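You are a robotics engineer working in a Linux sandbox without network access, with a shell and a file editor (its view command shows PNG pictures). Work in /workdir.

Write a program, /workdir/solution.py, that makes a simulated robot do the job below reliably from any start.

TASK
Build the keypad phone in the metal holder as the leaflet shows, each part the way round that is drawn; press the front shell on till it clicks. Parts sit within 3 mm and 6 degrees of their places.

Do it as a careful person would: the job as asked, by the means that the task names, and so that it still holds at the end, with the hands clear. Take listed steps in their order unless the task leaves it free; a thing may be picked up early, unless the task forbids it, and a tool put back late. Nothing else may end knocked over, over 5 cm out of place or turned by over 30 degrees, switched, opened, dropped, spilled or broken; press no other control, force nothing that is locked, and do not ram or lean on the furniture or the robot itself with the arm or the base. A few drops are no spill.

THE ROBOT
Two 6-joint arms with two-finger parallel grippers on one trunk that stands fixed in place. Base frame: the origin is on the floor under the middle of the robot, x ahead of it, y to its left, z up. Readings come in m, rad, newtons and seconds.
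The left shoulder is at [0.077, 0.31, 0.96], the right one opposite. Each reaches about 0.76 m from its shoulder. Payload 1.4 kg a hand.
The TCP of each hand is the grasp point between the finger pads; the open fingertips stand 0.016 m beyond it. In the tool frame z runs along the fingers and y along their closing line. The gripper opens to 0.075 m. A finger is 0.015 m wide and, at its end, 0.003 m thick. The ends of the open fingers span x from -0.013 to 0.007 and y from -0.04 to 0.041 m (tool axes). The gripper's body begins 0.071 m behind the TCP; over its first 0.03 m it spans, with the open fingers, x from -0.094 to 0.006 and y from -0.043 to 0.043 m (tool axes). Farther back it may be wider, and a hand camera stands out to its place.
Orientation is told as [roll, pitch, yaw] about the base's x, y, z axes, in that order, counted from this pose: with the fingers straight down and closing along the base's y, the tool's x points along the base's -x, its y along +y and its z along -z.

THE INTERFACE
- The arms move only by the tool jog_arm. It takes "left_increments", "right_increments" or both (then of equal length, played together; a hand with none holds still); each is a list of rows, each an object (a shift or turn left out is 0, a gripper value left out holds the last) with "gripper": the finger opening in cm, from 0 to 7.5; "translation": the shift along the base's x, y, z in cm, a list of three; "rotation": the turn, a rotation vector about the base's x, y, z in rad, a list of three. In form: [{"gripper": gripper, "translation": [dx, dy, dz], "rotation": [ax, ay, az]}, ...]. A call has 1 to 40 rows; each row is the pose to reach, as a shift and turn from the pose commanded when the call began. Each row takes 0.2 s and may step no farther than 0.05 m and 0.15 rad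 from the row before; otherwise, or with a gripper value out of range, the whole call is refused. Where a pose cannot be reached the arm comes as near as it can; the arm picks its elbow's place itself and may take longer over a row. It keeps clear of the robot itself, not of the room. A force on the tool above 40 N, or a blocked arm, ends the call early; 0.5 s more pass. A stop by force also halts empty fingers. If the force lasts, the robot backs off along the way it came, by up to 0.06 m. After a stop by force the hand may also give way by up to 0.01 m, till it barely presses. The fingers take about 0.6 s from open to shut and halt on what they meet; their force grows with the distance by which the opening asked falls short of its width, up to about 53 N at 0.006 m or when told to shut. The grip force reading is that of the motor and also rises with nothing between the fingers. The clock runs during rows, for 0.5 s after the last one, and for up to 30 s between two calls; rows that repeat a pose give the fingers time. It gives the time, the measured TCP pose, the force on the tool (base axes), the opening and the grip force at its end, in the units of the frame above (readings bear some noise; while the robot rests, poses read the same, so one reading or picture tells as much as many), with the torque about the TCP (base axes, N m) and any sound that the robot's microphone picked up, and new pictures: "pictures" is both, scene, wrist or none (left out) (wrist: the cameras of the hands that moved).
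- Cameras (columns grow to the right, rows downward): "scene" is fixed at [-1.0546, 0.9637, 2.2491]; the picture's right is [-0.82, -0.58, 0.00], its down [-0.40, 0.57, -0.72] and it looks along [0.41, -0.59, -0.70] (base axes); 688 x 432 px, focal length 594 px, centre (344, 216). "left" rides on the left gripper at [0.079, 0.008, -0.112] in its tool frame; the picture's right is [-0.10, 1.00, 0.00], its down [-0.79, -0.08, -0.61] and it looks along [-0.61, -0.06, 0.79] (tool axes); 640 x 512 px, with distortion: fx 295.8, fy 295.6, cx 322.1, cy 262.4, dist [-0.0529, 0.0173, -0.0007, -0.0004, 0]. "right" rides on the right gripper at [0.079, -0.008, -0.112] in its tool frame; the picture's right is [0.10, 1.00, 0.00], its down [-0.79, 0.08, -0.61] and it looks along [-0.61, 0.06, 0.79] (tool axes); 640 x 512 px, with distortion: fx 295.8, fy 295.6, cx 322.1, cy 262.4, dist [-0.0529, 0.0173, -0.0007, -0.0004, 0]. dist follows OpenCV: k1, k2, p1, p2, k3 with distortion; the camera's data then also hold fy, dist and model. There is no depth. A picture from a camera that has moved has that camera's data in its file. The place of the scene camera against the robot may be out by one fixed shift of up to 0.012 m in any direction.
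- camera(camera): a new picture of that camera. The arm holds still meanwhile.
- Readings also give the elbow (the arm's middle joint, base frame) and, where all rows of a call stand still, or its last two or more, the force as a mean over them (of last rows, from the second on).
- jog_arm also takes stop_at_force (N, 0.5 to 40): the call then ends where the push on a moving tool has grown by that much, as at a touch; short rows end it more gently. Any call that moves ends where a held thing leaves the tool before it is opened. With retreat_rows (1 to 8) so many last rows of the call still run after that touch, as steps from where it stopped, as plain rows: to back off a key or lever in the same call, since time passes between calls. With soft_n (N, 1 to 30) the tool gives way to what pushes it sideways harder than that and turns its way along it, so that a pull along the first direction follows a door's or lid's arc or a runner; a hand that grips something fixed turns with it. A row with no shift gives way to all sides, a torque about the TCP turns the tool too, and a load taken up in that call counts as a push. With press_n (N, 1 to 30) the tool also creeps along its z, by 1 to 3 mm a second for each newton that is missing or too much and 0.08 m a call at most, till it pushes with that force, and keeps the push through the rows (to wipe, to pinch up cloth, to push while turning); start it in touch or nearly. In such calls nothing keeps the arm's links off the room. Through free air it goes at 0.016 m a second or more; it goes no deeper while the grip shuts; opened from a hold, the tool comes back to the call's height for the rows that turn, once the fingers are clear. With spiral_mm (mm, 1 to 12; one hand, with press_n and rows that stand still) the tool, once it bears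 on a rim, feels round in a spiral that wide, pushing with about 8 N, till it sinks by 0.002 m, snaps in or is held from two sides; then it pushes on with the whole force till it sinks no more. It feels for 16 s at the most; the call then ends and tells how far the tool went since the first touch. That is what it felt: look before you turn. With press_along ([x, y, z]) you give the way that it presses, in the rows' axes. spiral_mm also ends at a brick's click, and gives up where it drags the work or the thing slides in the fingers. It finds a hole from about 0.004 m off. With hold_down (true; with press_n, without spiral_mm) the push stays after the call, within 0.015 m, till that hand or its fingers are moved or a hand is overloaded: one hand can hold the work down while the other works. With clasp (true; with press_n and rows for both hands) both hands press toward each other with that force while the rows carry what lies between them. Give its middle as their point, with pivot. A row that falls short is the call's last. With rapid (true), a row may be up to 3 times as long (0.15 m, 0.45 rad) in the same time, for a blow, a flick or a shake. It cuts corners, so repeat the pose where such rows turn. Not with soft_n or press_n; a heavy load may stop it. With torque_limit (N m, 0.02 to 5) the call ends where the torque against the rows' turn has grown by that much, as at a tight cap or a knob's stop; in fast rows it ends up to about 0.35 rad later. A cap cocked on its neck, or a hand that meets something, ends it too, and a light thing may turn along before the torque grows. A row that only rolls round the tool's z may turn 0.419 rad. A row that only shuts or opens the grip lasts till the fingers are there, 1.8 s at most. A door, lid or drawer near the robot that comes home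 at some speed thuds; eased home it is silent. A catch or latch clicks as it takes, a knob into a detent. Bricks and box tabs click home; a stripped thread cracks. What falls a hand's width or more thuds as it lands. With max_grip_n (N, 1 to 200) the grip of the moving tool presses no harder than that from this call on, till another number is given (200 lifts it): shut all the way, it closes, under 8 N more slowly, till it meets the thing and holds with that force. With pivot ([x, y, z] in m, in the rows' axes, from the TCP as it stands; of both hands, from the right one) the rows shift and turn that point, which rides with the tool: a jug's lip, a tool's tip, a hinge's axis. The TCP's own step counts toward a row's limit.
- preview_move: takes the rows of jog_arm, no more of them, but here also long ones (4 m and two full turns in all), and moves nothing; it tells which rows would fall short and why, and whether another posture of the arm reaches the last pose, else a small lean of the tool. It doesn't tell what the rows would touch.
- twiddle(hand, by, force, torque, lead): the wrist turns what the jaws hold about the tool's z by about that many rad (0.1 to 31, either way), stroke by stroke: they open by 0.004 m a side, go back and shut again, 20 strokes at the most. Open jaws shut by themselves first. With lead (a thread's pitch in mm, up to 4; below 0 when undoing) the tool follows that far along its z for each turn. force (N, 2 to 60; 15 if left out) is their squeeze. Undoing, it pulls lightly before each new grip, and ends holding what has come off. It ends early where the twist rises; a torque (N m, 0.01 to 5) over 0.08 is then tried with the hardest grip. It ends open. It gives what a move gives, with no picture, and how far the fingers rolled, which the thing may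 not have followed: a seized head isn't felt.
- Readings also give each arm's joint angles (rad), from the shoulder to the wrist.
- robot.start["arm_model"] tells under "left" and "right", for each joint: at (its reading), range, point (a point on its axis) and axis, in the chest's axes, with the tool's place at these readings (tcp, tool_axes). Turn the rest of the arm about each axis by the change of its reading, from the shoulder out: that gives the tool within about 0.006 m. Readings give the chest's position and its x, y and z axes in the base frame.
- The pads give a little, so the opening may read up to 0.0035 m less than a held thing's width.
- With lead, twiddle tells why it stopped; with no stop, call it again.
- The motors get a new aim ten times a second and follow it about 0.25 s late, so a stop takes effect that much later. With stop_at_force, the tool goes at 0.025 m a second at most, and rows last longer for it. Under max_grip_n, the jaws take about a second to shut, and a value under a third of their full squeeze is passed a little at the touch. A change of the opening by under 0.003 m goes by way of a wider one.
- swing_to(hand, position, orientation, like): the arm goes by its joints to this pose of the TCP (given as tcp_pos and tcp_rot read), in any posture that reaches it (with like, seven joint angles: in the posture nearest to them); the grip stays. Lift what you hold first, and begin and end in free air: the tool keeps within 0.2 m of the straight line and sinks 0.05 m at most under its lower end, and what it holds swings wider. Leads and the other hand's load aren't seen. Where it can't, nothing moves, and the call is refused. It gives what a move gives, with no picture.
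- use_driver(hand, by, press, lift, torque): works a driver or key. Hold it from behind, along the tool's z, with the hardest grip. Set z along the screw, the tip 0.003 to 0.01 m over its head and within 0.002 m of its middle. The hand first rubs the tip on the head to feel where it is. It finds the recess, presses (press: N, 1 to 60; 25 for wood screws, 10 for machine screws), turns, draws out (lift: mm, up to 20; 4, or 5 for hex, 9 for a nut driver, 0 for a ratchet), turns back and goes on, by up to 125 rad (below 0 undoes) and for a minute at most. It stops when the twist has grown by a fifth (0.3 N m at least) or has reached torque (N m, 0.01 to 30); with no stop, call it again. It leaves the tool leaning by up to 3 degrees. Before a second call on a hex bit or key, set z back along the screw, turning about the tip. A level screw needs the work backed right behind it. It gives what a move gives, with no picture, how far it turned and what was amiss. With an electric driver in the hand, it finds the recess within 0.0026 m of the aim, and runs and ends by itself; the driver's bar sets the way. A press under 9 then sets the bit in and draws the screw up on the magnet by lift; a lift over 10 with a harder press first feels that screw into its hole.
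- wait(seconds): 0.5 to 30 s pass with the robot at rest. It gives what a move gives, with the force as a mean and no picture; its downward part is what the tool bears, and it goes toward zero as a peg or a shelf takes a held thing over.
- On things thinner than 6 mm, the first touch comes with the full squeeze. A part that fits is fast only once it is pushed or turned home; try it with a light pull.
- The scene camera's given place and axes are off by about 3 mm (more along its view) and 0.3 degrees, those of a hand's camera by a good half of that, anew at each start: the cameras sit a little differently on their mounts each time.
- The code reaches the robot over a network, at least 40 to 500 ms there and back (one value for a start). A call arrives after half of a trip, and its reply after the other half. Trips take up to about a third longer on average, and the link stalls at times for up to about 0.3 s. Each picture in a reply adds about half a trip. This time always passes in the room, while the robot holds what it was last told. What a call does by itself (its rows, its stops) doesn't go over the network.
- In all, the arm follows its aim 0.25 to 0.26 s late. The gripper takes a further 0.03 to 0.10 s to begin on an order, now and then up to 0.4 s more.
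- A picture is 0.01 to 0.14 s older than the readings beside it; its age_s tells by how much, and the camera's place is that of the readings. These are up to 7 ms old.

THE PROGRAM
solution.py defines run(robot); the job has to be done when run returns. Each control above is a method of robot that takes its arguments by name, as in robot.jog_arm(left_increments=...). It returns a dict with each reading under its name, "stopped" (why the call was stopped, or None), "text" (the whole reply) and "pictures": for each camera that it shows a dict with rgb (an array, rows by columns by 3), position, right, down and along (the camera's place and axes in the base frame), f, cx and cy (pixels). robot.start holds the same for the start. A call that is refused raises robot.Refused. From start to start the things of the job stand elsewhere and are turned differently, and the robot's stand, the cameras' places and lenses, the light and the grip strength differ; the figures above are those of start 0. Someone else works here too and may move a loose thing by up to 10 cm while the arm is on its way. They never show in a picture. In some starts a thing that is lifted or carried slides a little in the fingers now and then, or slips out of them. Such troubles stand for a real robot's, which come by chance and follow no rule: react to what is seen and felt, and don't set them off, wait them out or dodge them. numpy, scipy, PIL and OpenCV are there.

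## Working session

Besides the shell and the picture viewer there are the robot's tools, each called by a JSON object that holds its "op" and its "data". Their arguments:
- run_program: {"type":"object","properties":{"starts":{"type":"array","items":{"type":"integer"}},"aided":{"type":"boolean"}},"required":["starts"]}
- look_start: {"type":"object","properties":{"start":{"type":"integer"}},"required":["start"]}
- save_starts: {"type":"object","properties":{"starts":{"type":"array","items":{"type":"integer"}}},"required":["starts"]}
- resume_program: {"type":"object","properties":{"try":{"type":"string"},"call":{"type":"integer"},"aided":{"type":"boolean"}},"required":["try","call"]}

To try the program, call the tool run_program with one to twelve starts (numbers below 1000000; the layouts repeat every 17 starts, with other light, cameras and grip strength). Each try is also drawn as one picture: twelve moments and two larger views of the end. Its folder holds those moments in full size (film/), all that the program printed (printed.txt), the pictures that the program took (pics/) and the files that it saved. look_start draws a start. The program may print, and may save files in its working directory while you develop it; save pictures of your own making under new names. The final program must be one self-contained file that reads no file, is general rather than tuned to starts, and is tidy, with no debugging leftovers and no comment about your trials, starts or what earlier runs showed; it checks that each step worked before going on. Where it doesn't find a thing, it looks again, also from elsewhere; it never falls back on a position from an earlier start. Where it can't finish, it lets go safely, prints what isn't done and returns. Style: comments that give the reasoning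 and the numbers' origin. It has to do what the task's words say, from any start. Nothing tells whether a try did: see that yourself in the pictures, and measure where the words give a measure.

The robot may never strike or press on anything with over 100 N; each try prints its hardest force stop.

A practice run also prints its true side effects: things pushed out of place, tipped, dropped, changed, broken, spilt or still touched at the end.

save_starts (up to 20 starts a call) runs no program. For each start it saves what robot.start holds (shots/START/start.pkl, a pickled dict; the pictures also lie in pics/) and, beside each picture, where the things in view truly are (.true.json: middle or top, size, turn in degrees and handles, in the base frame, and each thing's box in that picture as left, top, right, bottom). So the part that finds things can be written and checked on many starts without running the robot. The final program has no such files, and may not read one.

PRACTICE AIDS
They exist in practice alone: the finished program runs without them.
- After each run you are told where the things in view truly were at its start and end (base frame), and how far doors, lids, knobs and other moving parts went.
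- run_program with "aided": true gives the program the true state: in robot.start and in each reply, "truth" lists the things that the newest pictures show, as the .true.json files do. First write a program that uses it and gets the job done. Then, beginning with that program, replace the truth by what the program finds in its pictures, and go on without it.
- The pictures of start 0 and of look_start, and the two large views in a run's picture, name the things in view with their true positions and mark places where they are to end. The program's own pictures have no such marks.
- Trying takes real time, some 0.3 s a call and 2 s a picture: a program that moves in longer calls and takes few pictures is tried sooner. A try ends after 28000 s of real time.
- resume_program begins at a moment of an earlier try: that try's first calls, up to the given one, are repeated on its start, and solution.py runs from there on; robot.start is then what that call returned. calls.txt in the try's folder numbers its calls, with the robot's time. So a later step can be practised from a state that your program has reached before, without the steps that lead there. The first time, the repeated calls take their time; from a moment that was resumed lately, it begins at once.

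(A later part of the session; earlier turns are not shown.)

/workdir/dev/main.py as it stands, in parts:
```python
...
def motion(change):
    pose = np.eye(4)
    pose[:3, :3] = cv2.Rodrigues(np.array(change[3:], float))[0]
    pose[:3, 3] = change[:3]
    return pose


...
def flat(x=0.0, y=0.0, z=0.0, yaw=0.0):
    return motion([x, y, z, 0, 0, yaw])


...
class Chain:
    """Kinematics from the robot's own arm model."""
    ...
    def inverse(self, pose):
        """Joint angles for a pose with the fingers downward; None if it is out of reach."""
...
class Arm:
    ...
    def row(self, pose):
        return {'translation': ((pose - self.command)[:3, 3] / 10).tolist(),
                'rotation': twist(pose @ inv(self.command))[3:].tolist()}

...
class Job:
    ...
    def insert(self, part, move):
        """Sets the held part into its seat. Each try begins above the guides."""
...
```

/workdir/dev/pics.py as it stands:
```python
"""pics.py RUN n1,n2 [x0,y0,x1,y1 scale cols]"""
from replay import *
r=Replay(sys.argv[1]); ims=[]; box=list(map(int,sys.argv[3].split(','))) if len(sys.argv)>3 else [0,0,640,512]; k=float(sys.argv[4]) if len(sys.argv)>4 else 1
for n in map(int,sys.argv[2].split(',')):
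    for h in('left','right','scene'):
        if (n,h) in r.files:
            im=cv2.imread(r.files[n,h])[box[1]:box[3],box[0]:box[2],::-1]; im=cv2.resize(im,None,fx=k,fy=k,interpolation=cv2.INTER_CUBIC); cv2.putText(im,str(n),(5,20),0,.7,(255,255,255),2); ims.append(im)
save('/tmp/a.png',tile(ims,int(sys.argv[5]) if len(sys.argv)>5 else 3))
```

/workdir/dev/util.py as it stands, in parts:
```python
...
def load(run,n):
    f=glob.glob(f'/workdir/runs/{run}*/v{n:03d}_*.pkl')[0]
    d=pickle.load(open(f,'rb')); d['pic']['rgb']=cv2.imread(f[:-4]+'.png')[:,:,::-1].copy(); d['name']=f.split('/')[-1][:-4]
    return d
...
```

```bash
cd /workdir; cat dev/nt.sh; grep -n "SEAT\|PLAN\|Trying\|^CP\|Giving\|RECAL\|MAT" runs/025_start52/notes.txt | cut -c1-170; echo; tail -30 runs/025_start52/notes.txt | cut -c1-200
```

```text
#!/bin/bash
# nt.sh RUN from to [go]: notes between call numbers
f=$(ls /workdir/runs/$1*/notes.txt)
awk -v a=$2 -v b=$3 -v g=$4 '/^\[/{n=substr($1,2)+0} n>=a && n<=b && (g || ($4!="go" && $4!="found"))' $f | sed 's/np.float64//g' | { if [ -z "$4" ]; then sed 's/|.*//'; else cat; fi; } | cut -c1-${W:-190}
23:CP rear shell call 21
24:[31 88s r] PLAN rear shell left lean 15 tip 0.6 width 52.0 gaps (4.5, 4.5) to holder 66 yaw 13 cost 1.4 | holder:0.79/0 front :0.92/0 rear s:0.97/1 left m:0.93/0 right
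39:[56 147s l] PLAN rear shell right lean 20 tip 6 width 50 gaps (4.5, 4.5) to holder 0 yaw 66 cost 4.9 | holder:0.98/9 front :0.93/1 rear s:0.88/2 main b:0.88/1 right :1
67:[77 213s r] SEAT rear shell [-0.23 -0.55  0.56] 0.64 [0.77 0.6  0.36 0.53] | holder:0.92/1 front :0.92/1 rear s:0.98/0 left m:1.00/0 loudsp:0.70/3 rear c:0.76/1
68:CP battery call 77
69:[80 222s r] PLAN battery left lean 10 tip 2.9 width 52.0 gaps (4.5, 4.5) to rear shell 0 yaw 90 cost 1.9 | holder:0.92/1 front :0.92/1 rear s:0.98/0 left m:1.00/0 loud
101:[104 298s l] SEAT battery [0.04 0.17 0.4 ] 0.2 [0.43 0.71 0.37 0.08] | holder:0.96/0 front :0.93/0 rear s:0.89/6 main b:0.93/0 left m:1.00/0 right :1.00/0 batter:1.00
102:CP torch call 104
103:[107 298s l] PLAN torch left lean 20 tip 2.9 width 16.2 gaps (4.5, 1.6) to rear shell 180 yaw -91 cost 3.8 | holder:0.96/0 front :0.93/0 rear s:0.89/6 main b:0.93/0 l
144:[134 388s l] SEAT torch [-0.24 -0.04  0.29] 0.27 [0.41 0.09 0.17 0.49] | holder:0.96/3 front :0.90/0 rear s:0.95/0 left m:1.00/0 right :1.00/0 batter:1.00/1 keypad:0.
145:CP loudspeaker call 134
146:[137 388s l] PLAN loudspeaker left lean 15 tip 2.9 width 24.0 gaps (4.5, 4.5) to rear shell 0 yaw -91 cost 1.7 | holder:0.96/3 front :0.90/0 rear s:0.95/0 left m:1.00
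184:[163 472s l] SEAT loudspeaker [-0.16 -0.34 -0.01] 0.44 [ 0.1  -0.34 -0.12  0.31] | holder:0.98/2 front :0.89/1 rear s:0.91/1 main b:0.97/0 left m:1.00/0 right :1.00/0
185:CP motor call 163
186:[166 472s l] PLAN motor left lean 20 tip 2.9 width 12.0 gaps (4.5, 4.5) to rear shell 0 yaw 0 cost 1.8 | holder:0.98/2 front :0.89/1 rear s:0.91/1 main b:0.97/0 left 
241:[200 581s l] SEAT motor [0.74 0.89 1.4 ] 1.18 [0.84 2.05 1.97 0.76] | holder:0.97/1 front :0.91/0 rear s:0.91/2 left m:1.00/0 right :1.00/0 batter:1.00/1 keypad:0.75/
242:Trying again: the motor is not down in its seat.
243:[203 581s l] PLAN motor left lean 15 tip 2.9 width 12.0 gaps (4.5, 4.5) to rear shell 0 yaw 0 cost 1.7 | holder:0.97/1 front :0.91/0 rear s:0.91/2 left m:1.00/0 right
273:[225 646s l] SEAT motor [-0.2  -0.26 -0.12] 0.34 [-0.17 -0.01 -0.06 -0.23] | holder:0.99/1 front :0.91/1 rear s:0.93/1 left m:1.00/0 right :1.00/0 batter:1.00/0 keypa
274:CP rear camera call 225
275:[228 646s l] PLAN rear camera left lean 15 tip 2.9 width 12.0 gaps (4.5, 1.6) to rear shell 90 yaw 0 cost 2.1 | holder:0.99/1 front :0.91/1 rear s:0.93/1 left m:1.00/
301:[249 705s l] SEAT rear camera [-0.62 -0.23  0.26] 0.68 [0.34 0.29 0.18 0.23] | holder:0.95/0 front :0.91/1 rear s:0.92/1 left m:1.00/0 right :1.00/0 batter:1.00/0 key
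302:CP main board call 249
303:[251 705s l] PLAN main board left lean 10 tip -3 width 40.7 gaps (4.5, 4.5) to rear shell 0 yaw -4 cost 0.9 | holder:0.95/0 front :0.91/1 rear s:0.92/1 left m:1.00/0 
326:[270 756s l] SEAT main board [-0.27 -0.46  0.26] 0.61 [0.5  0.02 0.01 0.5 ] | holder:0.96/1 front :0.96/0 rear s:0.89/2 main b:0.96/2 left m:1.00/0 right :1.00/0 keyp
327:CP earpiece call 270
328:Trying again: the right arm cannot reach.
329:Trying again: the right arm cannot reach.
330:Trying again: the right arm cannot reach.
331:Trying again: the right arm cannot reach.
332:Trying again: the right arm cannot reach.
333:Giving up: the left arm fell short. Not done: fitting the earpiece, fitting the display, fitting the keypad, fitting the front shell, pressing the front shell on.

[252 711s l] go [-0.8   0.11 -2.33] | holder:0.97/1 front :0.91/2 rear s:0.98/2 main b:0.95/1 left m:1.00/0 right :0.99/1 batter:0.92/1 displa:0.93/0 loudsp:0.80/3 torch:0.70/2 motor:1.00/0 rear c:0.9
[253 714s l] go [ 1.04  1.18 -0.55] | holder:0.97/0 front :0.85/1 rear s:0.97/2 main b:0.83/1 left m:1.00/0 right :0.98/1 batter:0.92/1 displa:0.94/0 loudsp:0.83/2 torch:0.65/0 motor:1.00/0 rear c:0.9
[254 718s l] go [0.18 1.5  0.7 ] | holder:0.97/1 front :0.81/0 rear s:0.99/1 main b:0.78/1 right :1.00/0 batter:0.90/1 displa:0.92/0 loudsp:0.83/1 torch:0.63/0 motor:1.00/0 rear c:0.98/0 earpie:0.86/0
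[254 718s l] hover [0.   1.47 7.95] | holder:0.97/1 front :0.81/0 rear s:0.99/1 main b:0.78/1 right :1.00/0 batter:0.90/1 displa:0.92/0 loudsp:0.83/1 torch:0.63/0 motor:1.00/0 rear c:0.98/0 earpie:0.8
[255 721s l] go [ 0.25 -0.02  0.91] | holder:0.98/1 front :0.71/0 rear s:0.97/3 main b:0.71/1 right :1.00/0 batter:0.92/1 displa:0.92/3 loudsp:0.75/1 torch:0.60/0 motor:1.00/0 rear c:0.93/0 earpie:0.9
[255 721s l] down [0.22 0.08 0.91] | holder:0.98/1 front :0.71/0 rear s:0.97/3 main b:0.71/1 right :1.00/0 batter:0.92/1 displa:0.92/3 loudsp:0.75/1 torch:0.60/0 motor:1.00/0 rear c:0.93/0 earpie:0.93
[256 724s l] go [ 0.66 -0.8   0.98] | holder:0.98/1 front :0.67/0 rear s:0.96/1 main b:0.70/1 right :1.00/0 batter:0.93/0 displa:0.93/0 loudsp:0.82/1 torch:0.63/0 motor:1.00/0 rear c:0.95/0 earpie:1.0
[256 724s l] down [0.7  0.88 0.97] | holder:0.98/1 front :0.67/0 rear s:0.96/1 main b:0.70/1 right :1.00/0 batter:0.93/0 displa:0.93/0 loudsp:0.82/1 torch:0.63/0 motor:1.00/0 rear c:0.95/0 earpie:1.00
[257 728s l] go [ 1.79  0.61 -0.41] | holder:0.98/1 front :0.72/0 rear s:0.98/1 main b:0.71/1 right :1.00/0 batter:0.90/1 displa:0.90/1 loudsp:0.77/1 torch:0.59/0 motor:1.00/0 rear c:0.97/0 earpie:0.8
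[257 728s l] down [1.64 0.78 0.4 ] | holder:0.98/1 front :0.72/0 rear s:0.98/1 main b:0.71/1 right :1.00/0 batter:0.90/1 displa:0.90/1 loudsp:0.77/1 torch:0.59/0 motor:1.00/0 rear c:0.97/0 earpie:0.84
[259 731s l] shut 40.3 40.7 13.6 | holder:0.98/1 front :0.72/0 rear s:0.98/1 main b:0.71/1 right :1.00/0 batter:0.90/1 displa:0.90/1 loudsp:0.77/1 torch:0.59/0 motor:1.00/0 rear c:0.97/0 earpie:0.84/0
[260 732s l] slid [ 0.07 -0.79  2.7   0.01  0.01  0.  ] 0 | holder:0.97/1 front :0.93/1 rear s:0.96/2 main b:0.97/0 left m:1.00/0 right :1.00/0 batter:0.92/1 displa:0.90/0 loudsp:0.86/2 torch:0.71/0 m
[260 732s l] lifted 40.3 [-0.4   0.25  2.81  0.01  0.01 -0.  ] [0.06 0.85 2.08 0.01 0.01 0.  ] | holder:0.97/1 front :0.93/1 rear s:0.96/2 main b:0.97/0 left m:1.00/0 right :1.00/0 batter:0.92/1 displ
[261 738s l] go [0.27 0.05 0.18] | holder:0.98/0 front :0.86/1 rear s:1.00/2 main b:0.98/2 left m:1.00/0 right :1.00/0 keypad:0.79/1
[261 738s l] at [ 0.01  0.13 20.97] 0.21 [0.15 0.21 0.26] [0.9, -0.5, 0.1] | holder:0.98/0 front :0.86/1 rear s:1.00/2 main b:0.98/2 left m:1.00/0 right :1.00/0 keypad:0.79/1
[262 741s l] go [-0.98 -0.13 -0.57] | holder:0.99/0 front :0.87/1 rear s:0.79/4 main b:0.98/0 left m:1.00/0 right :1.00/0 keypad:0.81/0
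[262 741s l] at [ 0.18 -1.02  8.07] 1.04 [0.13 0.19 0.22] [-0.7, 0.3, 1.1] | holder:0.99/0 front :0.87/1 rear s:0.79/4 main b:0.98/0 left m:1.00/0 right :1.00/0 keypad:0.81/0
[263 744s l] go [ 0.02  0.38 -0.9 ] | holder:0.97/1 front :0.89/1 rear s:0.80/3 main b:0.97/1 left m:1.00/0 right :1.00/0 keypad:0.85/0
[263 744s l] at [-0.35 -0.01  3.74] 0.36 [0.12 0.17 0.2 ] [-1.1, 0.7, 0.9] | holder:0.97/1 front :0.89/1 rear s:0.80/3 main b:0.97/1 left m:1.00/0 right :1.00/0 keypad:0.85/0
[264 747s l] sunk | holder:0.97/1 front :0.89/1 rear s:0.80/3 main b:0.97/1 left m:1.00/0 right :1.00/0 keypad:0.85/0
[264 747s l] at [0.45 0.09 0.96] 0.5 [0.12 0.17 0.2 ] [-0.8, 0.2, 1.8] | holder:0.99/0 front :0.88/0 rear s:0.90/1 main b:0.97/1 left m:1.00/0 right :1.00/0 keypad:0.76/0
[270 756s l] go [-0.83  0.32  0.81] | holder:0.96/1 front :0.96/0 rear s:0.89/2 main b:0.96/2 left m:1.00/0 right :1.00/0 keypad:0.75/0
[270 756s l] SEAT main board [-0.27 -0.46  0.26] 0.61 [0.5  0.02 0.01 0.5 ] | holder:0.96/1 front :0.96/0 rear s:0.89/2 main b:0.96/2 left m:1.00/0 right :1.00/0 keypad:0.75/0
CP earpiece call 270
Trying again: the right arm cannot reach.
Trying again: the right arm cannot reach.
Trying again: the right arm cannot reach.
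Trying again: the right arm cannot reach.
Trying again: the right arm cannot reach.
Giving up: the left arm fell short. Not done: fitting the earpiece, fitting the display, fitting the keypad, fitting the front shell, pressing the front shell on.
```

```bash
cd /workdir; grep -n "SEAT\|PLAN\|Trying\|^CP\|Giving\|RECAL\|MAT" runs/025_start51/notes.txt | cut -c1-170
```

```text
23:[21 82s r] MAT [  0.1  -45.93] | holder:0.79/5 front :0.95/0 right :0.81/9 keypad:0.87/3
24:CP rear shell call 21
25:[24 90s r] PLAN rear shell left lean 20 tip 0.6 width 52.0 gaps (4.5, 4.5) to holder 0 yaw -112 cost 4.3 | holder:0.79/5 front :0.95/0 right :0.81/9 keypad:0.87/3
26:Trying again: the left arm cannot reach.
27:[27 92s r] PLAN rear shell left lean 25 tip 0.6 width 52.0 gaps (4.5, 4.5) to holder 0 yaw -112 cost 4.7 | 
37:Trying again: the fingers did not close on the rear shell.
38:[40 128s l] PLAN rear shell left lean 20 tip 1.4 width 52.0 gaps (4.5, 4.5) to holder 0 yaw -111 cost 5.1 | holder:0.97/4 front :0.88/1 rear s:0.91/5 main b:0.94/1 lef
50:Trying again: the fingers did not close on the rear shell.
51:[54 163s l] PLAN rear shell left lean 20 tip 0.6 width 52.0 gaps (4.5, 4.5) to holder 0 yaw -111 cost 4.8 | holder:0.97/2 front :0.85/1 rear s:0.91/9 main b:0.96/0 lef
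79:[75 230s l] SEAT rear shell [-0.07 -0.08  0.23] 0.28 [ 0.19 -0.    0.28  0.47] | holder:0.94/0 front :0.86/1 rear s:0.92/1 main b:0.86/0 left m:1.00/0 displa:0.72/0 to
80:CP battery call 75
81:[77 230s l] PLAN battery left lean 15 tip 2.9 width 52.0 gaps (4.5, 4.5) to rear shell 0 yaw 89 cost 3.7 | holder:0.94/0 front :0.86/1 rear s:0.92/1 main b:0.86/0 left
103:[96 295s l] SEAT battery [-0.03  0.14  0.47] 0.54 [0.6  0.73 0.35 0.22] | holder:0.97/5 front :0.86/1 rear s:0.97/1 main b:0.93/0 left m:1.00/0 batter:0.92/2 displa:0
104:CP torch call 96
105:[99 295s l] PLAN torch left lean 30 tip 2.9 width 16.2 gaps (4.5, 1.6) to rear shell 180 yaw -92 cost 9.4 | holder:0.97/5 front :0.86/1 rear s:0.97/1 main b:0.93/0 le
178:Trying again: the torch does not go into its place.
185:[148 464s l] PLAN torch right lean 20 tip 2.9 width 16.2 gaps (4.5, 1.6) to rear shell 180 yaw -1 cost 3.1 | holder:0.96/3 front :0.81/2 rear s:0.86/1 main b:0.89/0 l
219:Trying again: the torch is not where it was.
248:Giving up: the torch is nowhere to be seen. Not done: fitting the torch, fitting the loudspeaker, fitting the motor, fitting the rear camera, fitting the main board, 
```

```bash
cd /workdir/dev; cat > calls.py <<'EOF'
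import sys, pickle, glob, numpy as np
np.set_printoptions(precision=3, suppress=True, linewidth=220)
run=glob.glob(f'/workdir/runs/{sys.argv[1]}*')[0]; a,b=int(sys.argv[2]),int(sys.argv[3])
f=open(run+'/log.pkl','rb')
while True:
    try: n,name,k,r,t=pickle.load(f)
    except EOFError: break
    if a<=n<=b:
        side=[s for s in('left','right') if s+'_increments' in k]; s=side[0] if side else 'left'
        rows=k.get(s+'_increments',[])
        print(n,name,s,len(rows), np.array(rows[-1]['translation']) if rows else '', np.array(rows[-1]['rotation']) if rows else '', rows[-1].get('gripper') if rows else '', '->', r.get(s+'_tcp_pos'), r.get(s+'_tcp_rot'), r.get(s+'_joint angles'), r.get('stopped'))
        if len(sys.argv)>4: print('   ', r['text'][:int(sys.argv[4])].replace('\n',' | '))
EOF
python calls.py 025_start52 270 301 200 | cut -c1-330
```

```text
270 jog_arm left 19 [ 1.322 -0.49   0.198] [ 0.004 -0.092 -0.274] 7.5 -> [0.5194, 0.0752, 0.8102] [-0.032, -0.243, -0.305] [0.443, 1.033, 0.0, 0.942, 0.922, 1.574, 0.134] None
    time: 755.8 | left_tcp_pos: [0.5194, 0.0752, 0.8102] | left_tcp_rot: [-0.032, -0.243, -0.305] | left_ft_force: [-2.6, 2.8, 0.2] | left_wrist_torque: [0.02, -0.03, -0.02] | left_grip_width: 0.0749 | left_finger_fo
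271 preview_move left 4 [ -6.107 -21.363  -4.215] [-0.079 -0.296  0.172] None -> None None None None
    every row is in reach
272 preview_move left 3 [ 2.57   0.633 -3.536] [-0.026 -0.254  0.275] None -> None None None None
    every row is in reach
273 preview_move left 3 [-0.286  0.598 -3.549] [-0.026 -0.253  0.275] None -> None None None None
    every row is in reach
274 jog_arm left 30 [-23.658  35.336  11.029] [0.037 0.239 0.276] None -> [0.2825, 0.4288, 0.9199] [-0.03, -0.002, -0.026] [-0.463, 0.129, 0.0, 1.929, 1.098, 1.545, -0.489] None
    time: 763.7 | left_tcp_pos: [0.2825, 0.4288, 0.9199] | left_tcp_rot: [-0.03, -0.002, -0.026] | left_ft_force: [0.3, -0.7, 0.6] | left_wrist_torque: [0.03, 0.04, -0.05] | left_grip_width: 0.0749 | left_finger_forc
275 preview_move right 5 [ 18.077  29.51  -15.141] [-0.031 -0.254 -0.111] None -> None None None None
    every row is in reach
276 preview_move right 6 [ 13.263  39.456 -15.078] [ 0.017 -0.202 -0.075] None -> None None None None
    every row is in reach
277 jog_arm left 5 [-0.105  0.109  3.054] [ 0.009 -0.009 -0.001] None -> [0.2799, 0.4285, 0.9471] [-0.032, 0.004, -0.024] [-0.464, 0.105, 0.0, 1.847, 1.208, 1.545, -0.489] None
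    time: 765.4 | left_tcp_pos: [0.2799, 0.4285, 0.9471] | left_tcp_rot: [-0.032, 0.004, -0.024] | left_ft_force: [0.4, 0.9, -0.9] | left_wrist_torque: [0.04, -0.02, 0.0] | left_grip_width: 0.0749 | left_finger_force
278 preview_move left 7 [ 17.668 -56.812 -18.284] [-0.061 -0.535 -0.101] None -> None None None None
    every row is in reach
279 preview_move left 6 [ 26.341 -34.802 -17.618] [-0.003 -0.487 -0.003] None -> None None None None
    every row is in reach
280 preview_move left 6 [ 23.485 -34.83  -17.631] [-0.002 -0.486 -0.003] None -> None None None None
    every row is in reach
281 preview_move right 5 [ 18.077  29.51  -15.141] [-0.031 -0.254 -0.111] None -> None None None None
    every row is in reach
282 preview_move right 6 [ 13.263  39.456 -15.078] [ 0.017 -0.202 -0.075] None -> None None None None
    every row is in reach
283 jog_arm left 5 [-0.296 -0.048  2.721] [-0.002  0.006  0.002] None -> [0.2797, 0.4284, 0.9734] [-0.031, 0.003, -0.026] [-0.464, 0.094, 0.0, 1.754, 1.311, 1.545, -0.49] None
    time: 768.2 | left_tcp_pos: [0.2797, 0.4284, 0.9734] | left_tcp_rot: [-0.031, 0.003, -0.026] | left_ft_force: [-1.9, -0.9, -1.9] | left_wrist_torque: [0.03, -0.05, -0.03] | left_grip_width: 0.0749 | left_finger_f
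284 preview_move left 7 [ 17.961 -56.764 -20.999] [-0.06  -0.542 -0.103] None -> None None None None
    every row is in reach
285 preview_move left 6 [ 26.636 -34.754 -20.338] [-0.    -0.494 -0.005] None -> None None None None
    every row is in reach
286 preview_move left 6 [ 23.779 -34.781 -20.35 ] [-0.    -0.492 -0.004] None -> None None None None
    every row is in reach
287 preview_move right 5 [ 18.077  29.51  -15.141] [-0.031 -0.254 -0.111] None -> None None None None
    every row is in reach
288 preview_move right 6 [ 13.263  39.456 -15.078] [ 0.017 -0.202 -0.075] None -> None None None None
    every row is in reach
289 jog_arm left 5 [-0.055 -0.028  2.63 ] [ 0.001 -0.001 -0.002] None -> [0.2776, 0.4276, 0.9995] [-0.033, 0.005, -0.025] [-0.466, 0.091, 0.0, 1.655, 1.417, 1.545, -0.49] None
    time: 770.9 | left_tcp_pos: [0.2776, 0.4276, 0.9995] | left_tcp_rot: [-0.033, 0.005, -0.025] | left_ft_force: [-1.1, -1.4, -2.2] | left_wrist_torque: [0.03, -0.03, 0.0] | left_grip_width: 0.0749 | left_finger_for
290 preview_move left 7 [ 18.018 -56.737 -23.624] [-0.061 -0.541 -0.101] None -> None None None None
    every row is in reach
291 preview_move left 6 [ 26.691 -34.726 -22.966] [-0.002 -0.493 -0.003] None -> None None None None
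    every row is in reach
292 preview_move left 6 [ 23.835 -34.753 -22.98 ] [-0.002 -0.491 -0.003] None -> None None None None
    every row is in reach
293 preview_move right 5 [ 18.077  29.51  -15.142] [-0.031 -0.254 -0.111] None -> None None None None
    every row is in reach
294 preview_move right 6 [ 13.263  39.456 -15.078] [ 0.017 -0.202 -0.075] None -> None None None None
    every row is in reach
295 jog_arm left 5 [-0.179 -0.065  2.194] [-0.01   0.018  0.001] None -> [0.2768, 0.4277, 1.0226] [-0.038, 0.016, -0.023] [-0.468, 0.108, 0.0, 1.545, 1.52, 1.545, -0.49] None
    time: 773.8 | left_tcp_pos: [0.2768, 0.4277, 1.0226] | left_tcp_rot: [-0.038, 0.016, -0.023] | left_ft_force: [-2.5, -2.1, -3.1] | left_wrist_torque: [0.04, -0.04, 0.05] | left_grip_width: 0.0749 | left_finger_fo
296 preview_move left 8 [ 18.196 -56.674 -25.812] [-0.052 -0.559 -0.098] None -> None None None None
    every row is in reach
297 preview_move left 6 [ 26.87  -34.662 -25.158] [ 0.008 -0.511 -0.001] None -> None None None None
    every row is in reach
298 preview_move left 6 [ 24.013 -34.689 -25.172] [ 0.008 -0.51  -0.001] None -> None None None None
    every row is in reach
299 preview_move right 5 [ 18.078  29.51  -15.142] [-0.031 -0.254 -0.111] None -> None None None None
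    every row is in reach
300 preview_move right 6 [ 13.263  39.456 -15.078] [ 0.017 -0.202 -0.075] None -> None None None None
    every row is in reach
301 jog_arm left 5 [-0.074  0.013  2.311] [-0.005  0.011  0.002] None -> [0.276, 0.427, 1.0219] [-0.046, 0.029, -0.023] [-0.466, 0.117, 0.0, 1.541, 1.531, 1.545, -0.49] None
    time: 776.3 | left_tcp_pos: [0.276, 0.427, 1.0219] | left_tcp_rot: [-0.046, 0.029, -0.023] | left_ft_force: [-0.7, -0.8, -1.2] | left_wrist_torque: [0.0, -0.02, 0.02] | left_grip_width: 0.0749 | left_finger_force
```

```bash
cd /workdir/dev; W=150 bash nt.sh 025_start51 24 60; W=140 bash nt.sh 025_start51 97 180
```

```text
[24 90s r] PLAN rear shell left lean 20 tip 0.6 width 52.0 gaps (4.5, 4.5) to holder 0 yaw -112 cost 4.3 
Trying again: the left arm cannot reach.
[27 92s r] PLAN rear shell left lean 25 tip 0.6 width 52.0 gaps (4.5, 4.5) to holder 0 yaw -112 cost 4.7 
[30 109s l] hover [ 0.42  2.64 14.95] 
[31 113s l] hover [ 0.52  1.26 11.21] 
[32 116s l] down [0.69 0.49 0.2 ] 
[34 122s l] shut 0.0 52.0 1.8 
Trying again: the fingers did not close on the rear shell.
[40 128s l] PLAN rear shell left lean 20 tip 1.4 width 52.0 gaps (4.5, 4.5) to holder 0 yaw -111 cost 5.1 
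[43 140s l] hover [0.38 0.73 6.87] 
[44 143s l] down [1.07 1.79 0.96] 
[45 147s l] down [0.3  1.52 1.06] 
[46 150s l] down [0.7  0.42 0.54] 
[48 156s l] shut 0.0 52.0 26.7 
Trying again: the fingers did not close on the rear shell.
[54 163s l] PLAN rear shell left lean 20 tip 0.6 width 52.0 gaps (4.5, 4.5) to holder 0 yaw -111 cost 4.8 
[57 174s l] hover [ 0.04  0.7  10.17] 
[58 177s l] down [0.19 0.31 1.21] 
[59 181s l] down [1.15 0.63 1.1 ] 
[60 185s l] down [0.29 0.12 1.02] 
[99 295s l] PLAN torch left lean 30 tip 2.9 width 16.2 gaps (4.5, 1.6) to rear shell 180 yaw -92 cost 9.4 
[102 311s l] hover [0.4  0.28 7.7 ] 
[103 314s l] down [0.41 0.94 0.38] 
[105 317s l] shut 15.3 16.2 9.9 
[106 319s l] lifted 15.3 [ 1.88  0.07  1.92 -0.01  0.01  0.  ] [-0.4  -1.07  1.26 -0.01  0.02 -0.  ] 
[107 327s l] at [ 0.22  1.09 14.67] 1.16 [0.2  0.5  0.31] [-0.9, -0.4, 1.5] 
[108 330s l] at [ 0.66 -0.81  2.34] 1.06 [0.17 0.49 0.31] [-0.1, -0.1, -0.6] 
[109 333s l] TOUCH [-0.05 -0.17 -0.2  -0.09] [-0.3, 0.4, 2.3] 
[109 333s l] at [-0.14 -1.52  0.02] 1.54 [0.16 0.34 0.13] [-0.3, 0.4, 2.3] 
[110 338s l] at [-1.39  0.58  7.98] 1.51 [0.15 0.33 0.2 ] [5.1, -3.4, 0.5] 
[111 341s l] at [-0.69 -1.07  7.25] 1.29 [0.14 0.32 0.2 ] [0.3, -0.6, -0.3] 
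[112 345s l] at [1.89 0.1  4.11] 1.9 [0.13 0.32 0.2 ] [-3.4, 2.0, 0.6] 
[113 349s l] at [ 0.29 -0.78  5.93] 0.85 [0.13 0.31 0.19] [-1.6, 1.0, 0.1] 
[114 353s l] at [-0.1  -0.45  3.52] 0.47 [0.12 0.31 0.19] [-3.0, 2.9, -0.3] 
[115 355s l] sunk 
[115 355s l] at [-0.24 -0.45  2.49] 0.51 [0.13 0.32 0.19] [1.1, -0.7, 2.0] 
[116 360s l] rubbed 
[116 360s l] at [-1.21 -1.99  2.49] 2.4 [0.13 0.32 0.19] [2.1, -1.8, 2.1] 
[117 364s l] at [0.28 0.69 3.5 ] 0.76 [0.12 0.32 0.19] [1.1, -1.4, 0.4] 
[118 366s l] sunk 
[118 366s l] at [-1.15 -0.73  2.55] 1.4 [0.13 0.32 0.19] [-2.4, 3.3, 2.5] 
[119 371s l] rubbed 
[119 371s l] at [-1.81 -1.64  2.48] 2.48 [0.13 0.32 0.19] [-5.1, 3.8, 2.1] 
[120 375s l] at [0.44 0.3  4.32] 0.55 [0.12 0.31 0.19] [0.5, -0.8, 0.4] 
[121 377s l] sunk 
[121 377s l] at [-0.27  0.19  2.57] 0.35 [0.12 0.32 0.19] [-1.3, 0.7, 2.7] 
[122 382s l] rubbed 
[122 382s l] at [-2.6  -2.28  1.82] 3.48 [0.13 0.32 0.19] [2.2, -2.7, 2.0] 
[123 386s l] at [-0.08 -0.61  5.33] 0.63 [0.12 0.31 0.19] [-1.8, 1.1, 0.3] 
[124 388s l] sunk 
[124 388s l] at [-0.42 -0.93  2.47] 1.03 [0.12 0.31 0.19] [1.6, -0.9, 3.8] 
[125 393s l] rubbed 
[125 393s l] at [-3.46 -4.23  1.98] 5.48 [0.12 0.31 0.19] [3.3, -2.5, 1.5] 
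[126 397s l] at [1.19 0.23 4.09] 1.22 [0.11 0.31 0.19] [-0.8, 1.0, -0.2] 
[127 400s l] at [-0.74 -0.23  5.47] 0.78 [0.11 0.31 0.19] [-1.7, 0.5, 0.7] 
[128 403s l] sunk 
[128 403s l] at [-1.02 -0.61  2.5 ] 1.19 [0.12 0.31 0.19] [0.8, -1.1, 4.4] 
[129 407s l] rubbed 
[129 407s l] at [-2.12 -2.12  2.46] 3.02 [0.12 0.31 0.19] [-7.3, 6.0, 4.5] 
[130 411s l] at [-0.59  0.27  3.64] 0.65 [0.11 0.31 0.19] [-9.9, 8.3, -0.5] 
[131 414s l] sunk 
[131 414s l] at [-1.33 -0.58  2.72] 1.45 [0.12 0.31 0.19] [-1.3, 0.1, 2.4] 
[132 418s l] rubbed 
[132 418s l] at [-1.87 -1.42  2.53] 2.35 [0.12 0.31 0.19] [8.3, -4.8, 0.9] 
[133 422s l] at [ 0.19 -0.91  3.63] 0.95 [0.11 0.31 0.18] [0.5, -0.6, 1.0] 
[134 425s l] sunk 
[134 425s l] at [-0.73 -1.05  2.6 ] 1.29 [0.12 0.31 0.19] [-1.4, 2.1, 3.0] 
[135 429s l] rubbed 
[135 429s l] at [-1.3  -1.85  2.56] 2.28 [0.12 0.31 0.19] [-2.3, -0.2, 2.0] 
[136 433s l] at [-0.12 -0.11  6.48] 0.17 [0.11 0.3  0.18] [-1.0, 0.3, 0.5] 
[137 436s l] sunk 
[137 436s l] at [-0.57 -0.67  2.54] 0.88 [0.11 0.31 0.19] [-0.5, 0.6, 3.3] 
[138 440s l] rubbed 
[138 440s l] at [-2.05 -2.75  2.59] 3.46 [0.12 0.31 0.19] [-3.3, 2.2, 3.2] 
Trying again: the torch does not go into its place.
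[139 445s l] at [-0.61  0.2  15.87] 0.66 [0.11 0.3  0.19] [0.5, 1.4, -0.4] 
[140 448s l] at [-0.02 -0.35  4.4 ] 0.35 [0.1  0.29 0.18] [-0.6, 0.2, 1.2] 
[141 451s l] TOUCH [-0.13 -0.15 -0.16 -0.14] [-0.2, 0.5, 3.3] 
[141 451s l] at [-0.3  -0.28 -0.06] 0.42 [0.1  0.23 0.12] [-0.2, 0.5, 3.3] 
[148 464s l] PLAN torch right lean 20 tip 2.9 width 16.2 gaps (4.5, 1.6) to rear shell 180 yaw -1 cost 3.1 
[151 478s r] hover [0.16 1.69 6.06] 
[152 482s r] down [0.   0.03 0.13] 
[154 484s r] shut 15.3 16.2 9.9 
[155 486s r] lifted 15.3 [-0.57  0.    0.25 -0.    0.02  0.  ] [-0.08 -0.12  0.33  0.01  0.    0.  ] 
[156 490s r] at [-0.09 -0.64 15.26] 0.66 [0.17 0.54 0.47] [-0.6, 0.5, -0.3] 
[157 493s r] at [-1.15  0.41  2.73] 1.23 [0.15 0.54 0.46] [-0.4, -0.9, 0.5] 
[158 496s r] TOUCH [-0.02  0.04  0.01 -0.06] [0.4, 0.9, 3.2] 
[158 496s r] at [ 0.21 -1.49  0.01] 1.52 [0.14 0.23 0.14] [0.4, 0.9, 3.2] 
[159 500s r] at [-2.58  3.36  3.81] 4.24 [0.13 0.25 0.21] [3.1, 1.3, 0.4] 
[160 504s r] at [ 0.67 -0.32  7.41] 0.75 [0.12 0.25 0.21] [-2.1, -2.2, -0.6] 
[161 508s r] at [-1.08 -0.13  3.25] 1.09 [0.12 0.25 0.21] [2.1, 0.9, 0.1] 
[162 512s r] at [-1.66  0.36  2.5 ] 1.71 [0.11 0.25 0.21] [4.5, 2.4, 0.0] 
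[163 516s r] at [-0.41 -0.27  3.83] 0.49 [0.11 0.24 0.21] [1.7, 1.9, -1.4] 
[164 518s r] sunk 
[164 518s r] at [ 0.43 -1.53  2.72] 1.59 [0.12 0.25 0.22] [8.1, 6.0, 0.9] 
[165 522s r] rubbed 
[165 522s r] at [ 1.54 -3.32  2.43] 3.68 [0.13 0.25 0.22] [0.1, -1.4, 2.5] 
[166 526s r] at [-0.17 -0.23  3.44] 0.29 [0.12 0.25 0.21] [7.6, 5.2, -0.8] 
[167 529s r] sunk 
[167 529s r] at [ 0.36 -0.14  0.08] 0.39 [0.12 0.25 0.21] [2.7, 0.6, 1.2] 
Trying again: the torch is not where it was.
```

```bash
cd /workdir/dev; W=260 bash nt.sh 025_start51 167 185 go; python calls.py 025_start51 166 173 | cut -c1-220; rm -f /tmp/a.png; python pics.py 025_start51 167,170,172,174 200,150,440,400 2 4; ls -la /tmp/a.png
```

```text
[167 529s r] sunk | holder:0.97/4 front :0.87/1 rear s:0.83/2 main b:0.89/2 left m:1.00/8 batter:0.99/10 keypad:0.76/7 torch:0.77/0
[167 529s r] at [ 0.36 -0.14  0.08] 0.39 [0.12 0.25 0.21] [2.7, 0.6, 1.2] | holder:0.97/1 front :0.86/1 rear s:0.86/1 main b:0.96/0 left m:1.00/0 batter:1.00/4 keypad:0.72/0 torch:0.62/3
[172 538s r] go [1.17 1.14 5.76] | holder:1.00/3 front :0.93/1 rear s:0.94/2 left m:1.00/0 batter:1.00/3 motor:0.82/1 rear c:0.85/1
Trying again: the torch is not where it was.
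[176 545s r] go [-0.6   0.04  0.51] | holder:0.99/0 front :0.88/1 rear s:0.93/1 main b:0.99/0 left m:1.00/0 batter:1.00/2 keypad:0.86/1 loudsp:0.88/1 earpie:1.00/1
[179 549s r] go [ 0.75 -0.21  0.41] | holder:0.99/1 front :0.92/1 rear s:0.88/2 main b:0.98/1 left m:1.00/0 batter:1.00/3 motor:0.75/1 rear c:0.95/1
[182 564s l] go [0.31 0.02 0.29] | holder:0.97/1 front :0.93/0 rear s:0.94/2 main b:0.92/1 left m:0.98/0 batter:1.00/2 motor:0.98/0
[184 568s l] go [ 2.42 -0.03  3.79] | holder:0.97/2 front :0.81/0 rear s:0.93/1 main b:0.95/1 left m:1.00/0 batter:0.92/1 loudsp:0.90/0 motor:1.00/0 rear c:0.97/1
166 jog_arm right 14 [0.125 0.065 0.997] [ 0.001 -0.003  0.   ] None -> [0.5498, -0.0072, 0.7813] [0.009, -0.414, 0.023] [0.56, 1.237, 0.0, 0.675, 0.862, 1.77, 0.499] None
167 jog_arm right 8 [ 0.     0.    -0.744] [-0.  0.  0.] None -> [0.5508, -0.0062, 0.7793] [0.012, -0.417, 0.023] [0.56, 1.243, 0.0, 0.675, 0.853, 1.77, 0.499] None
168 jog_arm right 4 [ 0.207 -0.085  0.914] [-0.    -0.008  0.001] None -> [0.5526, -0.0058, 0.7844] [0.014, -0.422, 0.021] [0.56, 1.244, 0.0, 0.651, 0.871, 1.77, 0.499] None
169 jog_arm right 2 [0. 0. 0.] [ 0. -0. -0.] 1.9 -> [0.5525, -0.0063, 0.7844] [0.014, -0.421, 0.021] [0.559, 1.244, 0.0, 0.653, 0.871, 1.77, 0.497] None
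170 jog_arm right 5 [0.234 0.03  3.545] [ 0.005 -0.009 -0.001] None -> [0.5565, -0.0045, 0.823] [0.026, -0.44, 0.016] [0.559, 1.225, 0.0, 0.541, 0.979, 1.77, 0.497] None
171 preview_move right 3 [-0.106  0.05  -1.375] [-0.017 -0.077  0.311] None -> None None None None
172 jog_arm right 16 [ 0.482  0.26  -0.74 ] [-0.013 -0.077  0.313] 7.5 -> [0.5614, -0.0035, 0.8186] [-0.014, -0.51, 0.349] [0.553, 1.098, 0.0, 0.833, 0.712, 1.682, 0.178] None
173 jog_arm right 5 [ 0.281 -0.082  3.792] [ 0.002 -0.014 -0.   ] None -> [0.5627, -0.0045, 0.8467] [-0.012, -0.517, 0.347] [0.55, 1.079, 0.0, 0.761, 0.798, 1.682, 0.178] None
-rw-r--r-- 1 agent agent 808358 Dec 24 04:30 /tmp/a.png
```

View /tmp/a.png

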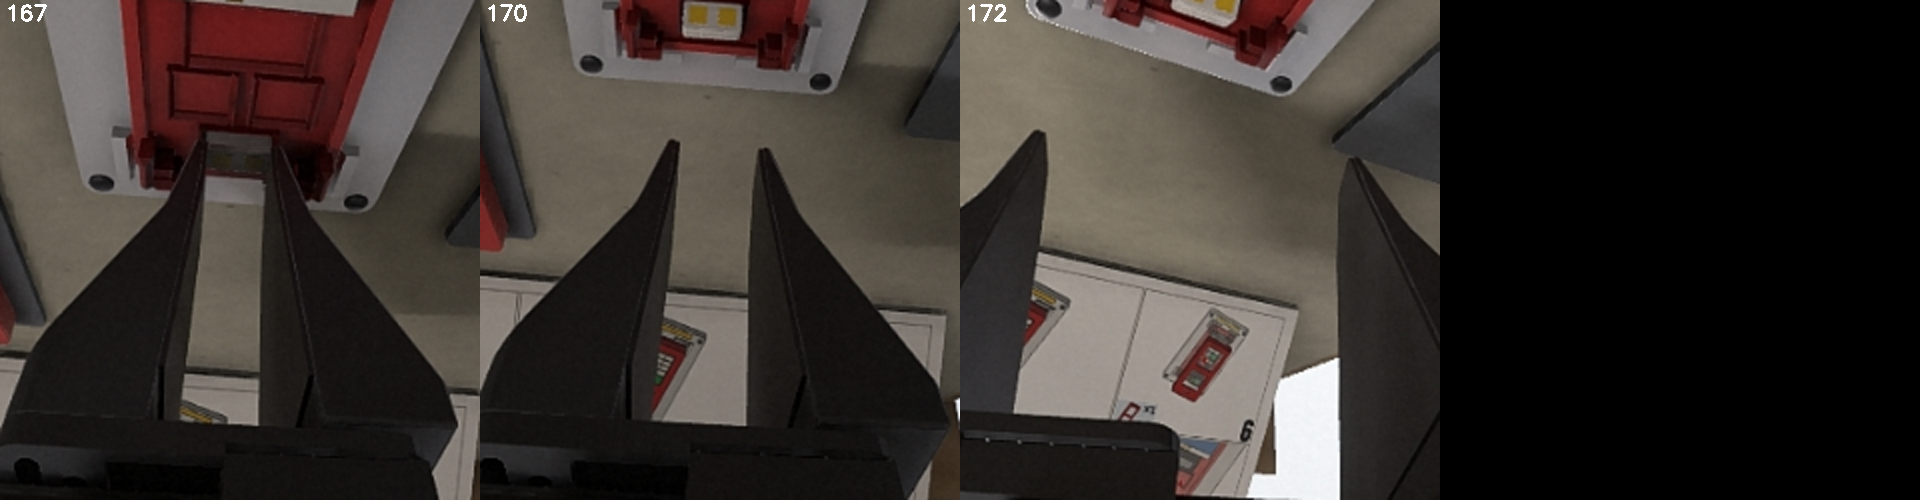

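```bash
cd /workdir/dev; cat replay.py | head -60; cat > jt.py <<'EOF'
import sys, pickle, glob, numpy as np
sys.path.insert(0,'/workdir/dev')
import main as M
np.set_printoptions(precision=3, suppress=True, linewidth=220)
def table(run):
    run=glob.glob(f'/workdir/runs/{run}*')[0]
    f=open(run+'/log.pkl','rb'); cmd={}; chain={}
    def read(r,s):
        p=M.flat(*1000*np.array(r[s+'_tcp_pos'])); p[:3,:3]=M.Rotation.from_euler('xyz',r[s+'_tcp_rot']).as_matrix(); return p@M.FINGERS_DOWN
    while True:
        try: n,name,k,r,t=pickle.load(f)
        except EOFError: break
        if name=='start':
            for s in ('left','right'): chain[s]=M.Chain(r,s); cmd[s]=read(r,s)
        if name!='jog_arm': continue
        s=[s for s in('left','right') if s+'_increments' in k][0]; row=k[s+'_increments'][-1]
        c=M.motion(np.r_[0,0,0,row['rotation']])@cmd[s]; c[:3,3]=cmd[s][:3,3]+10*np.array(row['translation']); cmd[s]=c
        rd=read(r,s); jc=chain[s].inverse(c); jr=chain[s].inverse(rd)
        if jc is None or jr is None: continue
        yield n,s,len(k[s+'_increments']),c,rd,jc,jr,r
if __name__=='__main__':
    a,b=int(sys.argv[2]),int(sys.argv[3])
    for n,s,rows,c,rd,jc,jr,r in table(sys.argv[1]):
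        if a<=n<=b: print(n,s[0],rows,'read',jr,'cmd-read mrad',(1000*(jc-jr)).round(0),'mm',(c-rd)[:3,3].round(1),r[s+'_ft_force'])
EOF
python jt.py 025_start51 150 172; python jt.py 025_start51 100 116
```

```text
import pickle, glob, json, sys, time, cv2, numpy as np
sys.path.insert(0,'/workdir/dev')
np.set_printoptions(precision=2,suppress=True,linewidth=190)
def read_log(run):
    d=glob.glob(f'/workdir/runs/{run}')[0]; L=[]
    with open(d+'/log.pkl','rb') as f:
        while True:
            try: L.append(pickle.load(f))
            except EOFError: break
    return d,L
class End(BaseException): pass
class Replay:
    class Refused(Exception): pass
    def __init__(s,run):
        s.d,s.L=read_log(run); s.n=0; s.files={}
        for h in('left','right','scene'):
            F=sorted(glob.glob(f'{s.d}/pics/*_{h}.png'),key=lambda f:int(f.split('/')[-1].split('_')[0]))
            for l,f in zip([l for l in s.L if h in l[3]['pictures']],F): s.files[l[0],h]=f
        s.at={l[0]:l for l in s.L}; s.start=s.reply(0)
    def index(s): pass
    def reply(s,n):
        k,name,kw,r,t=s.L[0] if n==0 else s.at[n]; r=dict(r)
        r['pictures']={h:dict(p,rgb=cv2.imread(s.files[k,h])[:,:,::-1].copy()) for h,p in r['pictures'].items()}
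        return r
    def __getattr__(s,name):
        if name.startswith('_'): raise AttributeError(name)
        def call(**k):
            s.n+=1
            if name=='preview_move' and s.n in s.at and s.at[s.n][1]!=name:
                s.n-=1; return {'text':'every row is in reach'}
            while name!='preview_move' and s.n in s.at and s.at[s.n][1]=='preview_move': s.n+=1
            if s.n not in s.at: raise End('log ends')
            kk=s.at[s.n][2]
            if s.at[s.n][1]!=name or set(kk)!=set(k): raise End(f'diverged at {s.n}: {set(kk)} vs {set(k)}')
            return s.reply(s.n)
        return call
NAMES={'rear shell':'rear shell','small battery':'battery','loudspeaker':'loudspeaker','rear camera':'rear camera','vibration motor':'motor','torch module':'torch','main board':'main board','display module':'display','earpiece':'earpiece','keypad':'keypad','front shell':'front shell'}
def truth(start):
    T={}
    for f in glob.glob(f'/workdir/shots/{start%17}/pics/*.true.json'):
        for t in json.load(open(f))['things']:
            if t['name'] in NAMES: T[NAMES[t['name']]]=t
    return T
def overlay(world,scale=2,things=None):
    from dbg import mapped,inv
    pic=world.picture; im=cv2.resize(pic.rgb.astype(np.uint8),None,fx=scale,fy=scale,interpolation=cv2.INTER_CUBIC)
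    cam=inv(world.arm.camera()[0])
    for t in things or world.things:
        if not t.known: continue
        pose=cam@world.pose(t); shown=world.visibility(t,pose)(pose)
        if not len(shown): continue
        for i,p in zip(shown,pic.project(mapped(pose,t.shape.points[shown]))):
            c=(255,255,0) if t.fit is None else (0,255,0) if i in t.fit.found else (255,0,255)
            u=np.round((p+.5)*scale-.5).astype(int); im[u[1],u[0]]=c
            if scale>1: im[u[1]:u[1]+2,u[0]:u[0]+2]=c
    return im
def save(f,im): cv2.imwrite(f,np.ascontiguousarray(im[:,:,::-1]))
def tile(ims,c):
    h=max(i.shape[0] for i in ims); w=max(i.shape[1] for i in ims); r=(len(ims)+c-1)//c
    M=np.zeros((h*r,w*c,3),np.uint8)
150 r 11 read [0.629 0.921 1.221 0.655 1.801 0.57 ] cmd-read mrad [ -0.   3.  11. -11.  -5.   1.] mm [-1.5 -0.1 -4. ] [-0.5, 0.0, 0.8]
151 r 12 read [0.629 0.924 1.244 0.625 1.799 0.572] cmd-read mrad [ -0.   4.   5.  -8. -10.  -0.] mm [-1.3  1.  -3.5] [0.1, 0.3, 0.8]
152 r 12 read [0.628 0.931 1.256 0.599 1.788 0.565] cmd-read mrad [ 1.  8.  1. -3. -4.  1.] mm [-1.4  0.4 -4. ] [-0.3, -1.6, 0.2]
153 r 1 read [0.627 0.93  1.255 0.6   1.788 0.563] cmd-read mrad [ 1.  3.  3. -3. -2.  1.] mm [-0.9  0.3 -2. ] [0.7, -0.1, -1.3]
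154 r 2 read [0.627 0.932 1.252 0.602 1.785 0.564] cmd-read mrad [ 1.  0.  6. -5.  1.  0.] mm [-0.8 -0.3 -1.6] [0.3, 0.3, 0.6]
155 r 5 read [0.627 0.897 1.225 0.669 1.784 0.562] cmd-read mrad [-2. -9. -3.  0. -0. -1.] mm [2.4 0.7 5.5] [-6.1, -4.7, -0.5]
156 r 11 read [0.623 0.927 1.197 0.678 1.779 0.568] cmd-read mrad [ 0.  2. 10. -9. -7.  0.] mm [-1.9  0.1 -3.7] [-0.6, 0.5, -0.3]
157 r 11 read [0.624 0.938 1.23  0.631 1.782 0.566] cmd-read mrad [  2.   2.  10. -14.  -3.   4.] mm [-1.2  1.2 -3.3] [-0.4, -0.9, 0.5]
158 r 8 read [0.625 0.943 1.234 0.614 1.783 0.567] cmd-read mrad [  1.  10.  15. -18.  -4.   2.] mm [-2.6 -0.2 -8.1] [0.4, 0.9, 3.2]
159 r 18 read [0.555 1.242 0.657 0.888 1.757 0.494] cmd-read mrad [  3.  -8.  13. -11.   1.   2.] mm [-0.1  1.6  1.1] [3.1, 1.3, 0.4]
160 r 14 read [0.559 1.246 0.639 0.887 1.767 0.498] cmd-read mrad [ 1.  4.  4. -6. -4. -1.] mm [-0.8  0.8 -3.3] [-2.1, -2.2, -0.6]
161 r 13 read [0.557 1.247 0.653 0.875 1.764 0.497] cmd-read mrad [ 3.  4. -6.  3. -1.  0.] mm [-0.7  1.7 -0.5] [2.1, 0.9, 0.1]
162 r 14 read [0.559 1.24  0.671 0.865 1.771 0.495] cmd-read mrad [  2.  10. -22.  11.  -5.   3.] mm [0.  2.7 0.6] [4.5, 2.4, 0.0]
163 r 14 read [0.559 1.253 0.638 0.885 1.77  0.499] cmd-read mrad [ 3. -2.  5. -4. -4.  1.] mm [-1.   2.  -0.3] [1.7, 1.9, -1.4]
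164 r 8 read [0.56  1.254 0.642 0.872 1.77  0.5  ] cmd-read mrad [  2.   4.  18. -16.  -5.  -0.] mm [-2.4  0.7 -7. ] [8.1, 6.0, 0.9]
165 r 16 read [0.561 1.241 0.674 0.843 1.772 0.502] cmd-read mrad [ 1.  6. 17. -5. -7. -1.] mm [-4.6 -0.7 -8. ] [0.1, -1.4, 2.5]
166 r 14 read [0.56  1.239 0.673 0.863 1.77  0.499] cmd-read mrad [  2.   5. -16.   7.  -4.   1.] mm [0.6 2.4 1.9] [7.6, 5.2, -0.8]
167 r 8 read [0.561 1.245 0.671 0.856 1.769 0.498] cmd-read mrad [ 2.  6.  2. -8. -3.  2.] mm [-0.4  1.4 -3.5] [2.7, 0.6, 1.2]
168 r 4 read [0.56  1.246 0.651 0.871 1.77  0.498] cmd-read mrad [ 0. -6. 11. -8. -1. -2.] mm [-0.1  0.2  0.5] [2.3, 1.9, 1.1]
169 r 2 read [0.559 1.244 0.654 0.87  1.77  0.498] cmd-read mrad [ 1. -5.  9. -7.  0. -2.] mm [-0.   0.7  0.5] [-2.0, -1.3, -0.3]
170 r 5 read [0.558 1.226 0.542 0.978 1.77  0.496] cmd-read mrad [ 1. -0.  9. -1.  1. -1.] mm [-1.7 -0.8 -2.6] [-6.8, -4.5, -0.5]
172 r 16 read [0.553 1.1   0.83  0.714 1.684 0.179] cmd-read mrad [  2.   1.  19. -17.  -3.   4.] mm [-1.8  0.8 -5.6] [0.0, -0.1, 0.5]
100 l 26 read [ 0.322  0.945  1.069  0.922  1.072 -1.282] cmd-read mrad [ 1.  3.  4. -4.  1.  2.] mm [-0.9 -0.2 -2.6] [-0.2, 0.4, 0.3]
101 l 11 read [ 0.32   0.978  1.157  0.792  1.081 -1.283] cmd-read mrad [ 2. 10. -5.  3. -4.  4.] mm [-1.5 -1.5 -3.4] [0.8, 1.1, 0.6]
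102 l 11 read [ 0.321  0.994  1.153  0.785  1.078 -1.281] cmd-read mrad [ 2.  8.  1. -4. -5.  4.] mm [-1.8 -1.6 -4.2] [1.5, 1.2, 0.4]
103 l 11 read [ 0.32   1.008  1.161  0.766  1.072 -1.279] cmd-read mrad [ 3.  6.  2. -6. -0.  3.] mm [-1.  -1.2 -3.2] [-1.4, 0.7, 0.4]
104 l 1 read [ 0.319  1.008  1.162  0.765  1.072 -1.279] cmd-read mrad [ 3.  2. -1. -1.  1.  1.] mm [-0.5 -1.2 -0.9] [-5.8, 1.1, 0.5]
105 l 2 read [ 0.32   1.007  1.166  0.761  1.073 -1.277] cmd-read mrad [ 1.  2. -5.  3.  0. -1.] mm [ 0.  -0.7  0. ] [-1.8, -0.5, -0.4]
106 l 5 read [ 0.317  0.97   1.142  0.824  1.072 -1.28 ] cmd-read mrad [ 3. -6. -9.  5.  2.  3.] mm [ 1.8 -1.7  5.2] [0.6, -0.6, -1.4]
107 l 34 read [0.724 0.921 1.253 0.528 1.905 0.598] cmd-read mrad [ 3.  7.  0. -3.  2.  6.] mm [-1.2 -0.8 -3.6] [-0.9, -0.4, 1.5]
108 l 11 read [0.726 0.946 1.258 0.499 1.916 0.603] cmd-read mrad [ 2.  6.  1. -3. -4.  6.] mm [-1.7 -1.2 -3.2] [-0.1, -0.1, -0.6]
109 l 8 read [0.725 0.95  1.265 0.482 1.917 0.602] cmd-read mrad [ 2. 15.  0. -5. -4.  6.] mm [-2.5 -0.7 -7.7] [-0.3, 0.4, 2.3]
110 l 18 read [0.65  1.216 0.734 0.737 1.885 0.541] cmd-read mrad [ 1.  4.  2. -2. -4.  2.] mm [-1.  -0.7 -2.5] [5.1, -3.4, 0.5]
111 l 12 read [0.647 1.217 0.738 0.728 1.883 0.54 ] cmd-read mrad [  1.  -1.  21. -16.  -3.   2.] mm [-1.9 -0.  -5. ] [0.3, -0.6, -0.3]
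112 l 13 read [0.645 1.204 0.777 0.703 1.884 0.537] cmd-read mrad [ 4.  8. -5. -2. -3.  5.] mm [-1.4 -2.6 -3.2] [-3.4, 2.0, 0.6]
113 l 14 read [0.647 1.201 0.778 0.698 1.886 0.539] cmd-read mrad [ 3. 11. -5.  2. -4.  3.] mm [-2.1 -1.5 -4.8] [-1.6, 1.0, 0.1]
114 l 13 read [0.647 1.208 0.772 0.699 1.885 0.539] cmd-read mrad [ 3.  5. -1.  2. -3.  3.] mm [-2.1 -1.3 -2.8] [-3.0, 2.9, -0.3]
115 l 8 read [0.649 1.209 0.776 0.693 1.886 0.541] cmd-read mrad [  1.  15.   5. -12.  -5.   1.] mm [-1.9 -0.6 -9.2] [1.1, -0.7, 2.0]
116 l 16 read [0.648 1.206 0.784 0.677 1.885 0.535] cmd-read mrad [ 2. 16.  6. -5. -4.  7.] mm [ -4.    0.3 -11.2] [2.1, -1.8, 2.1]
```

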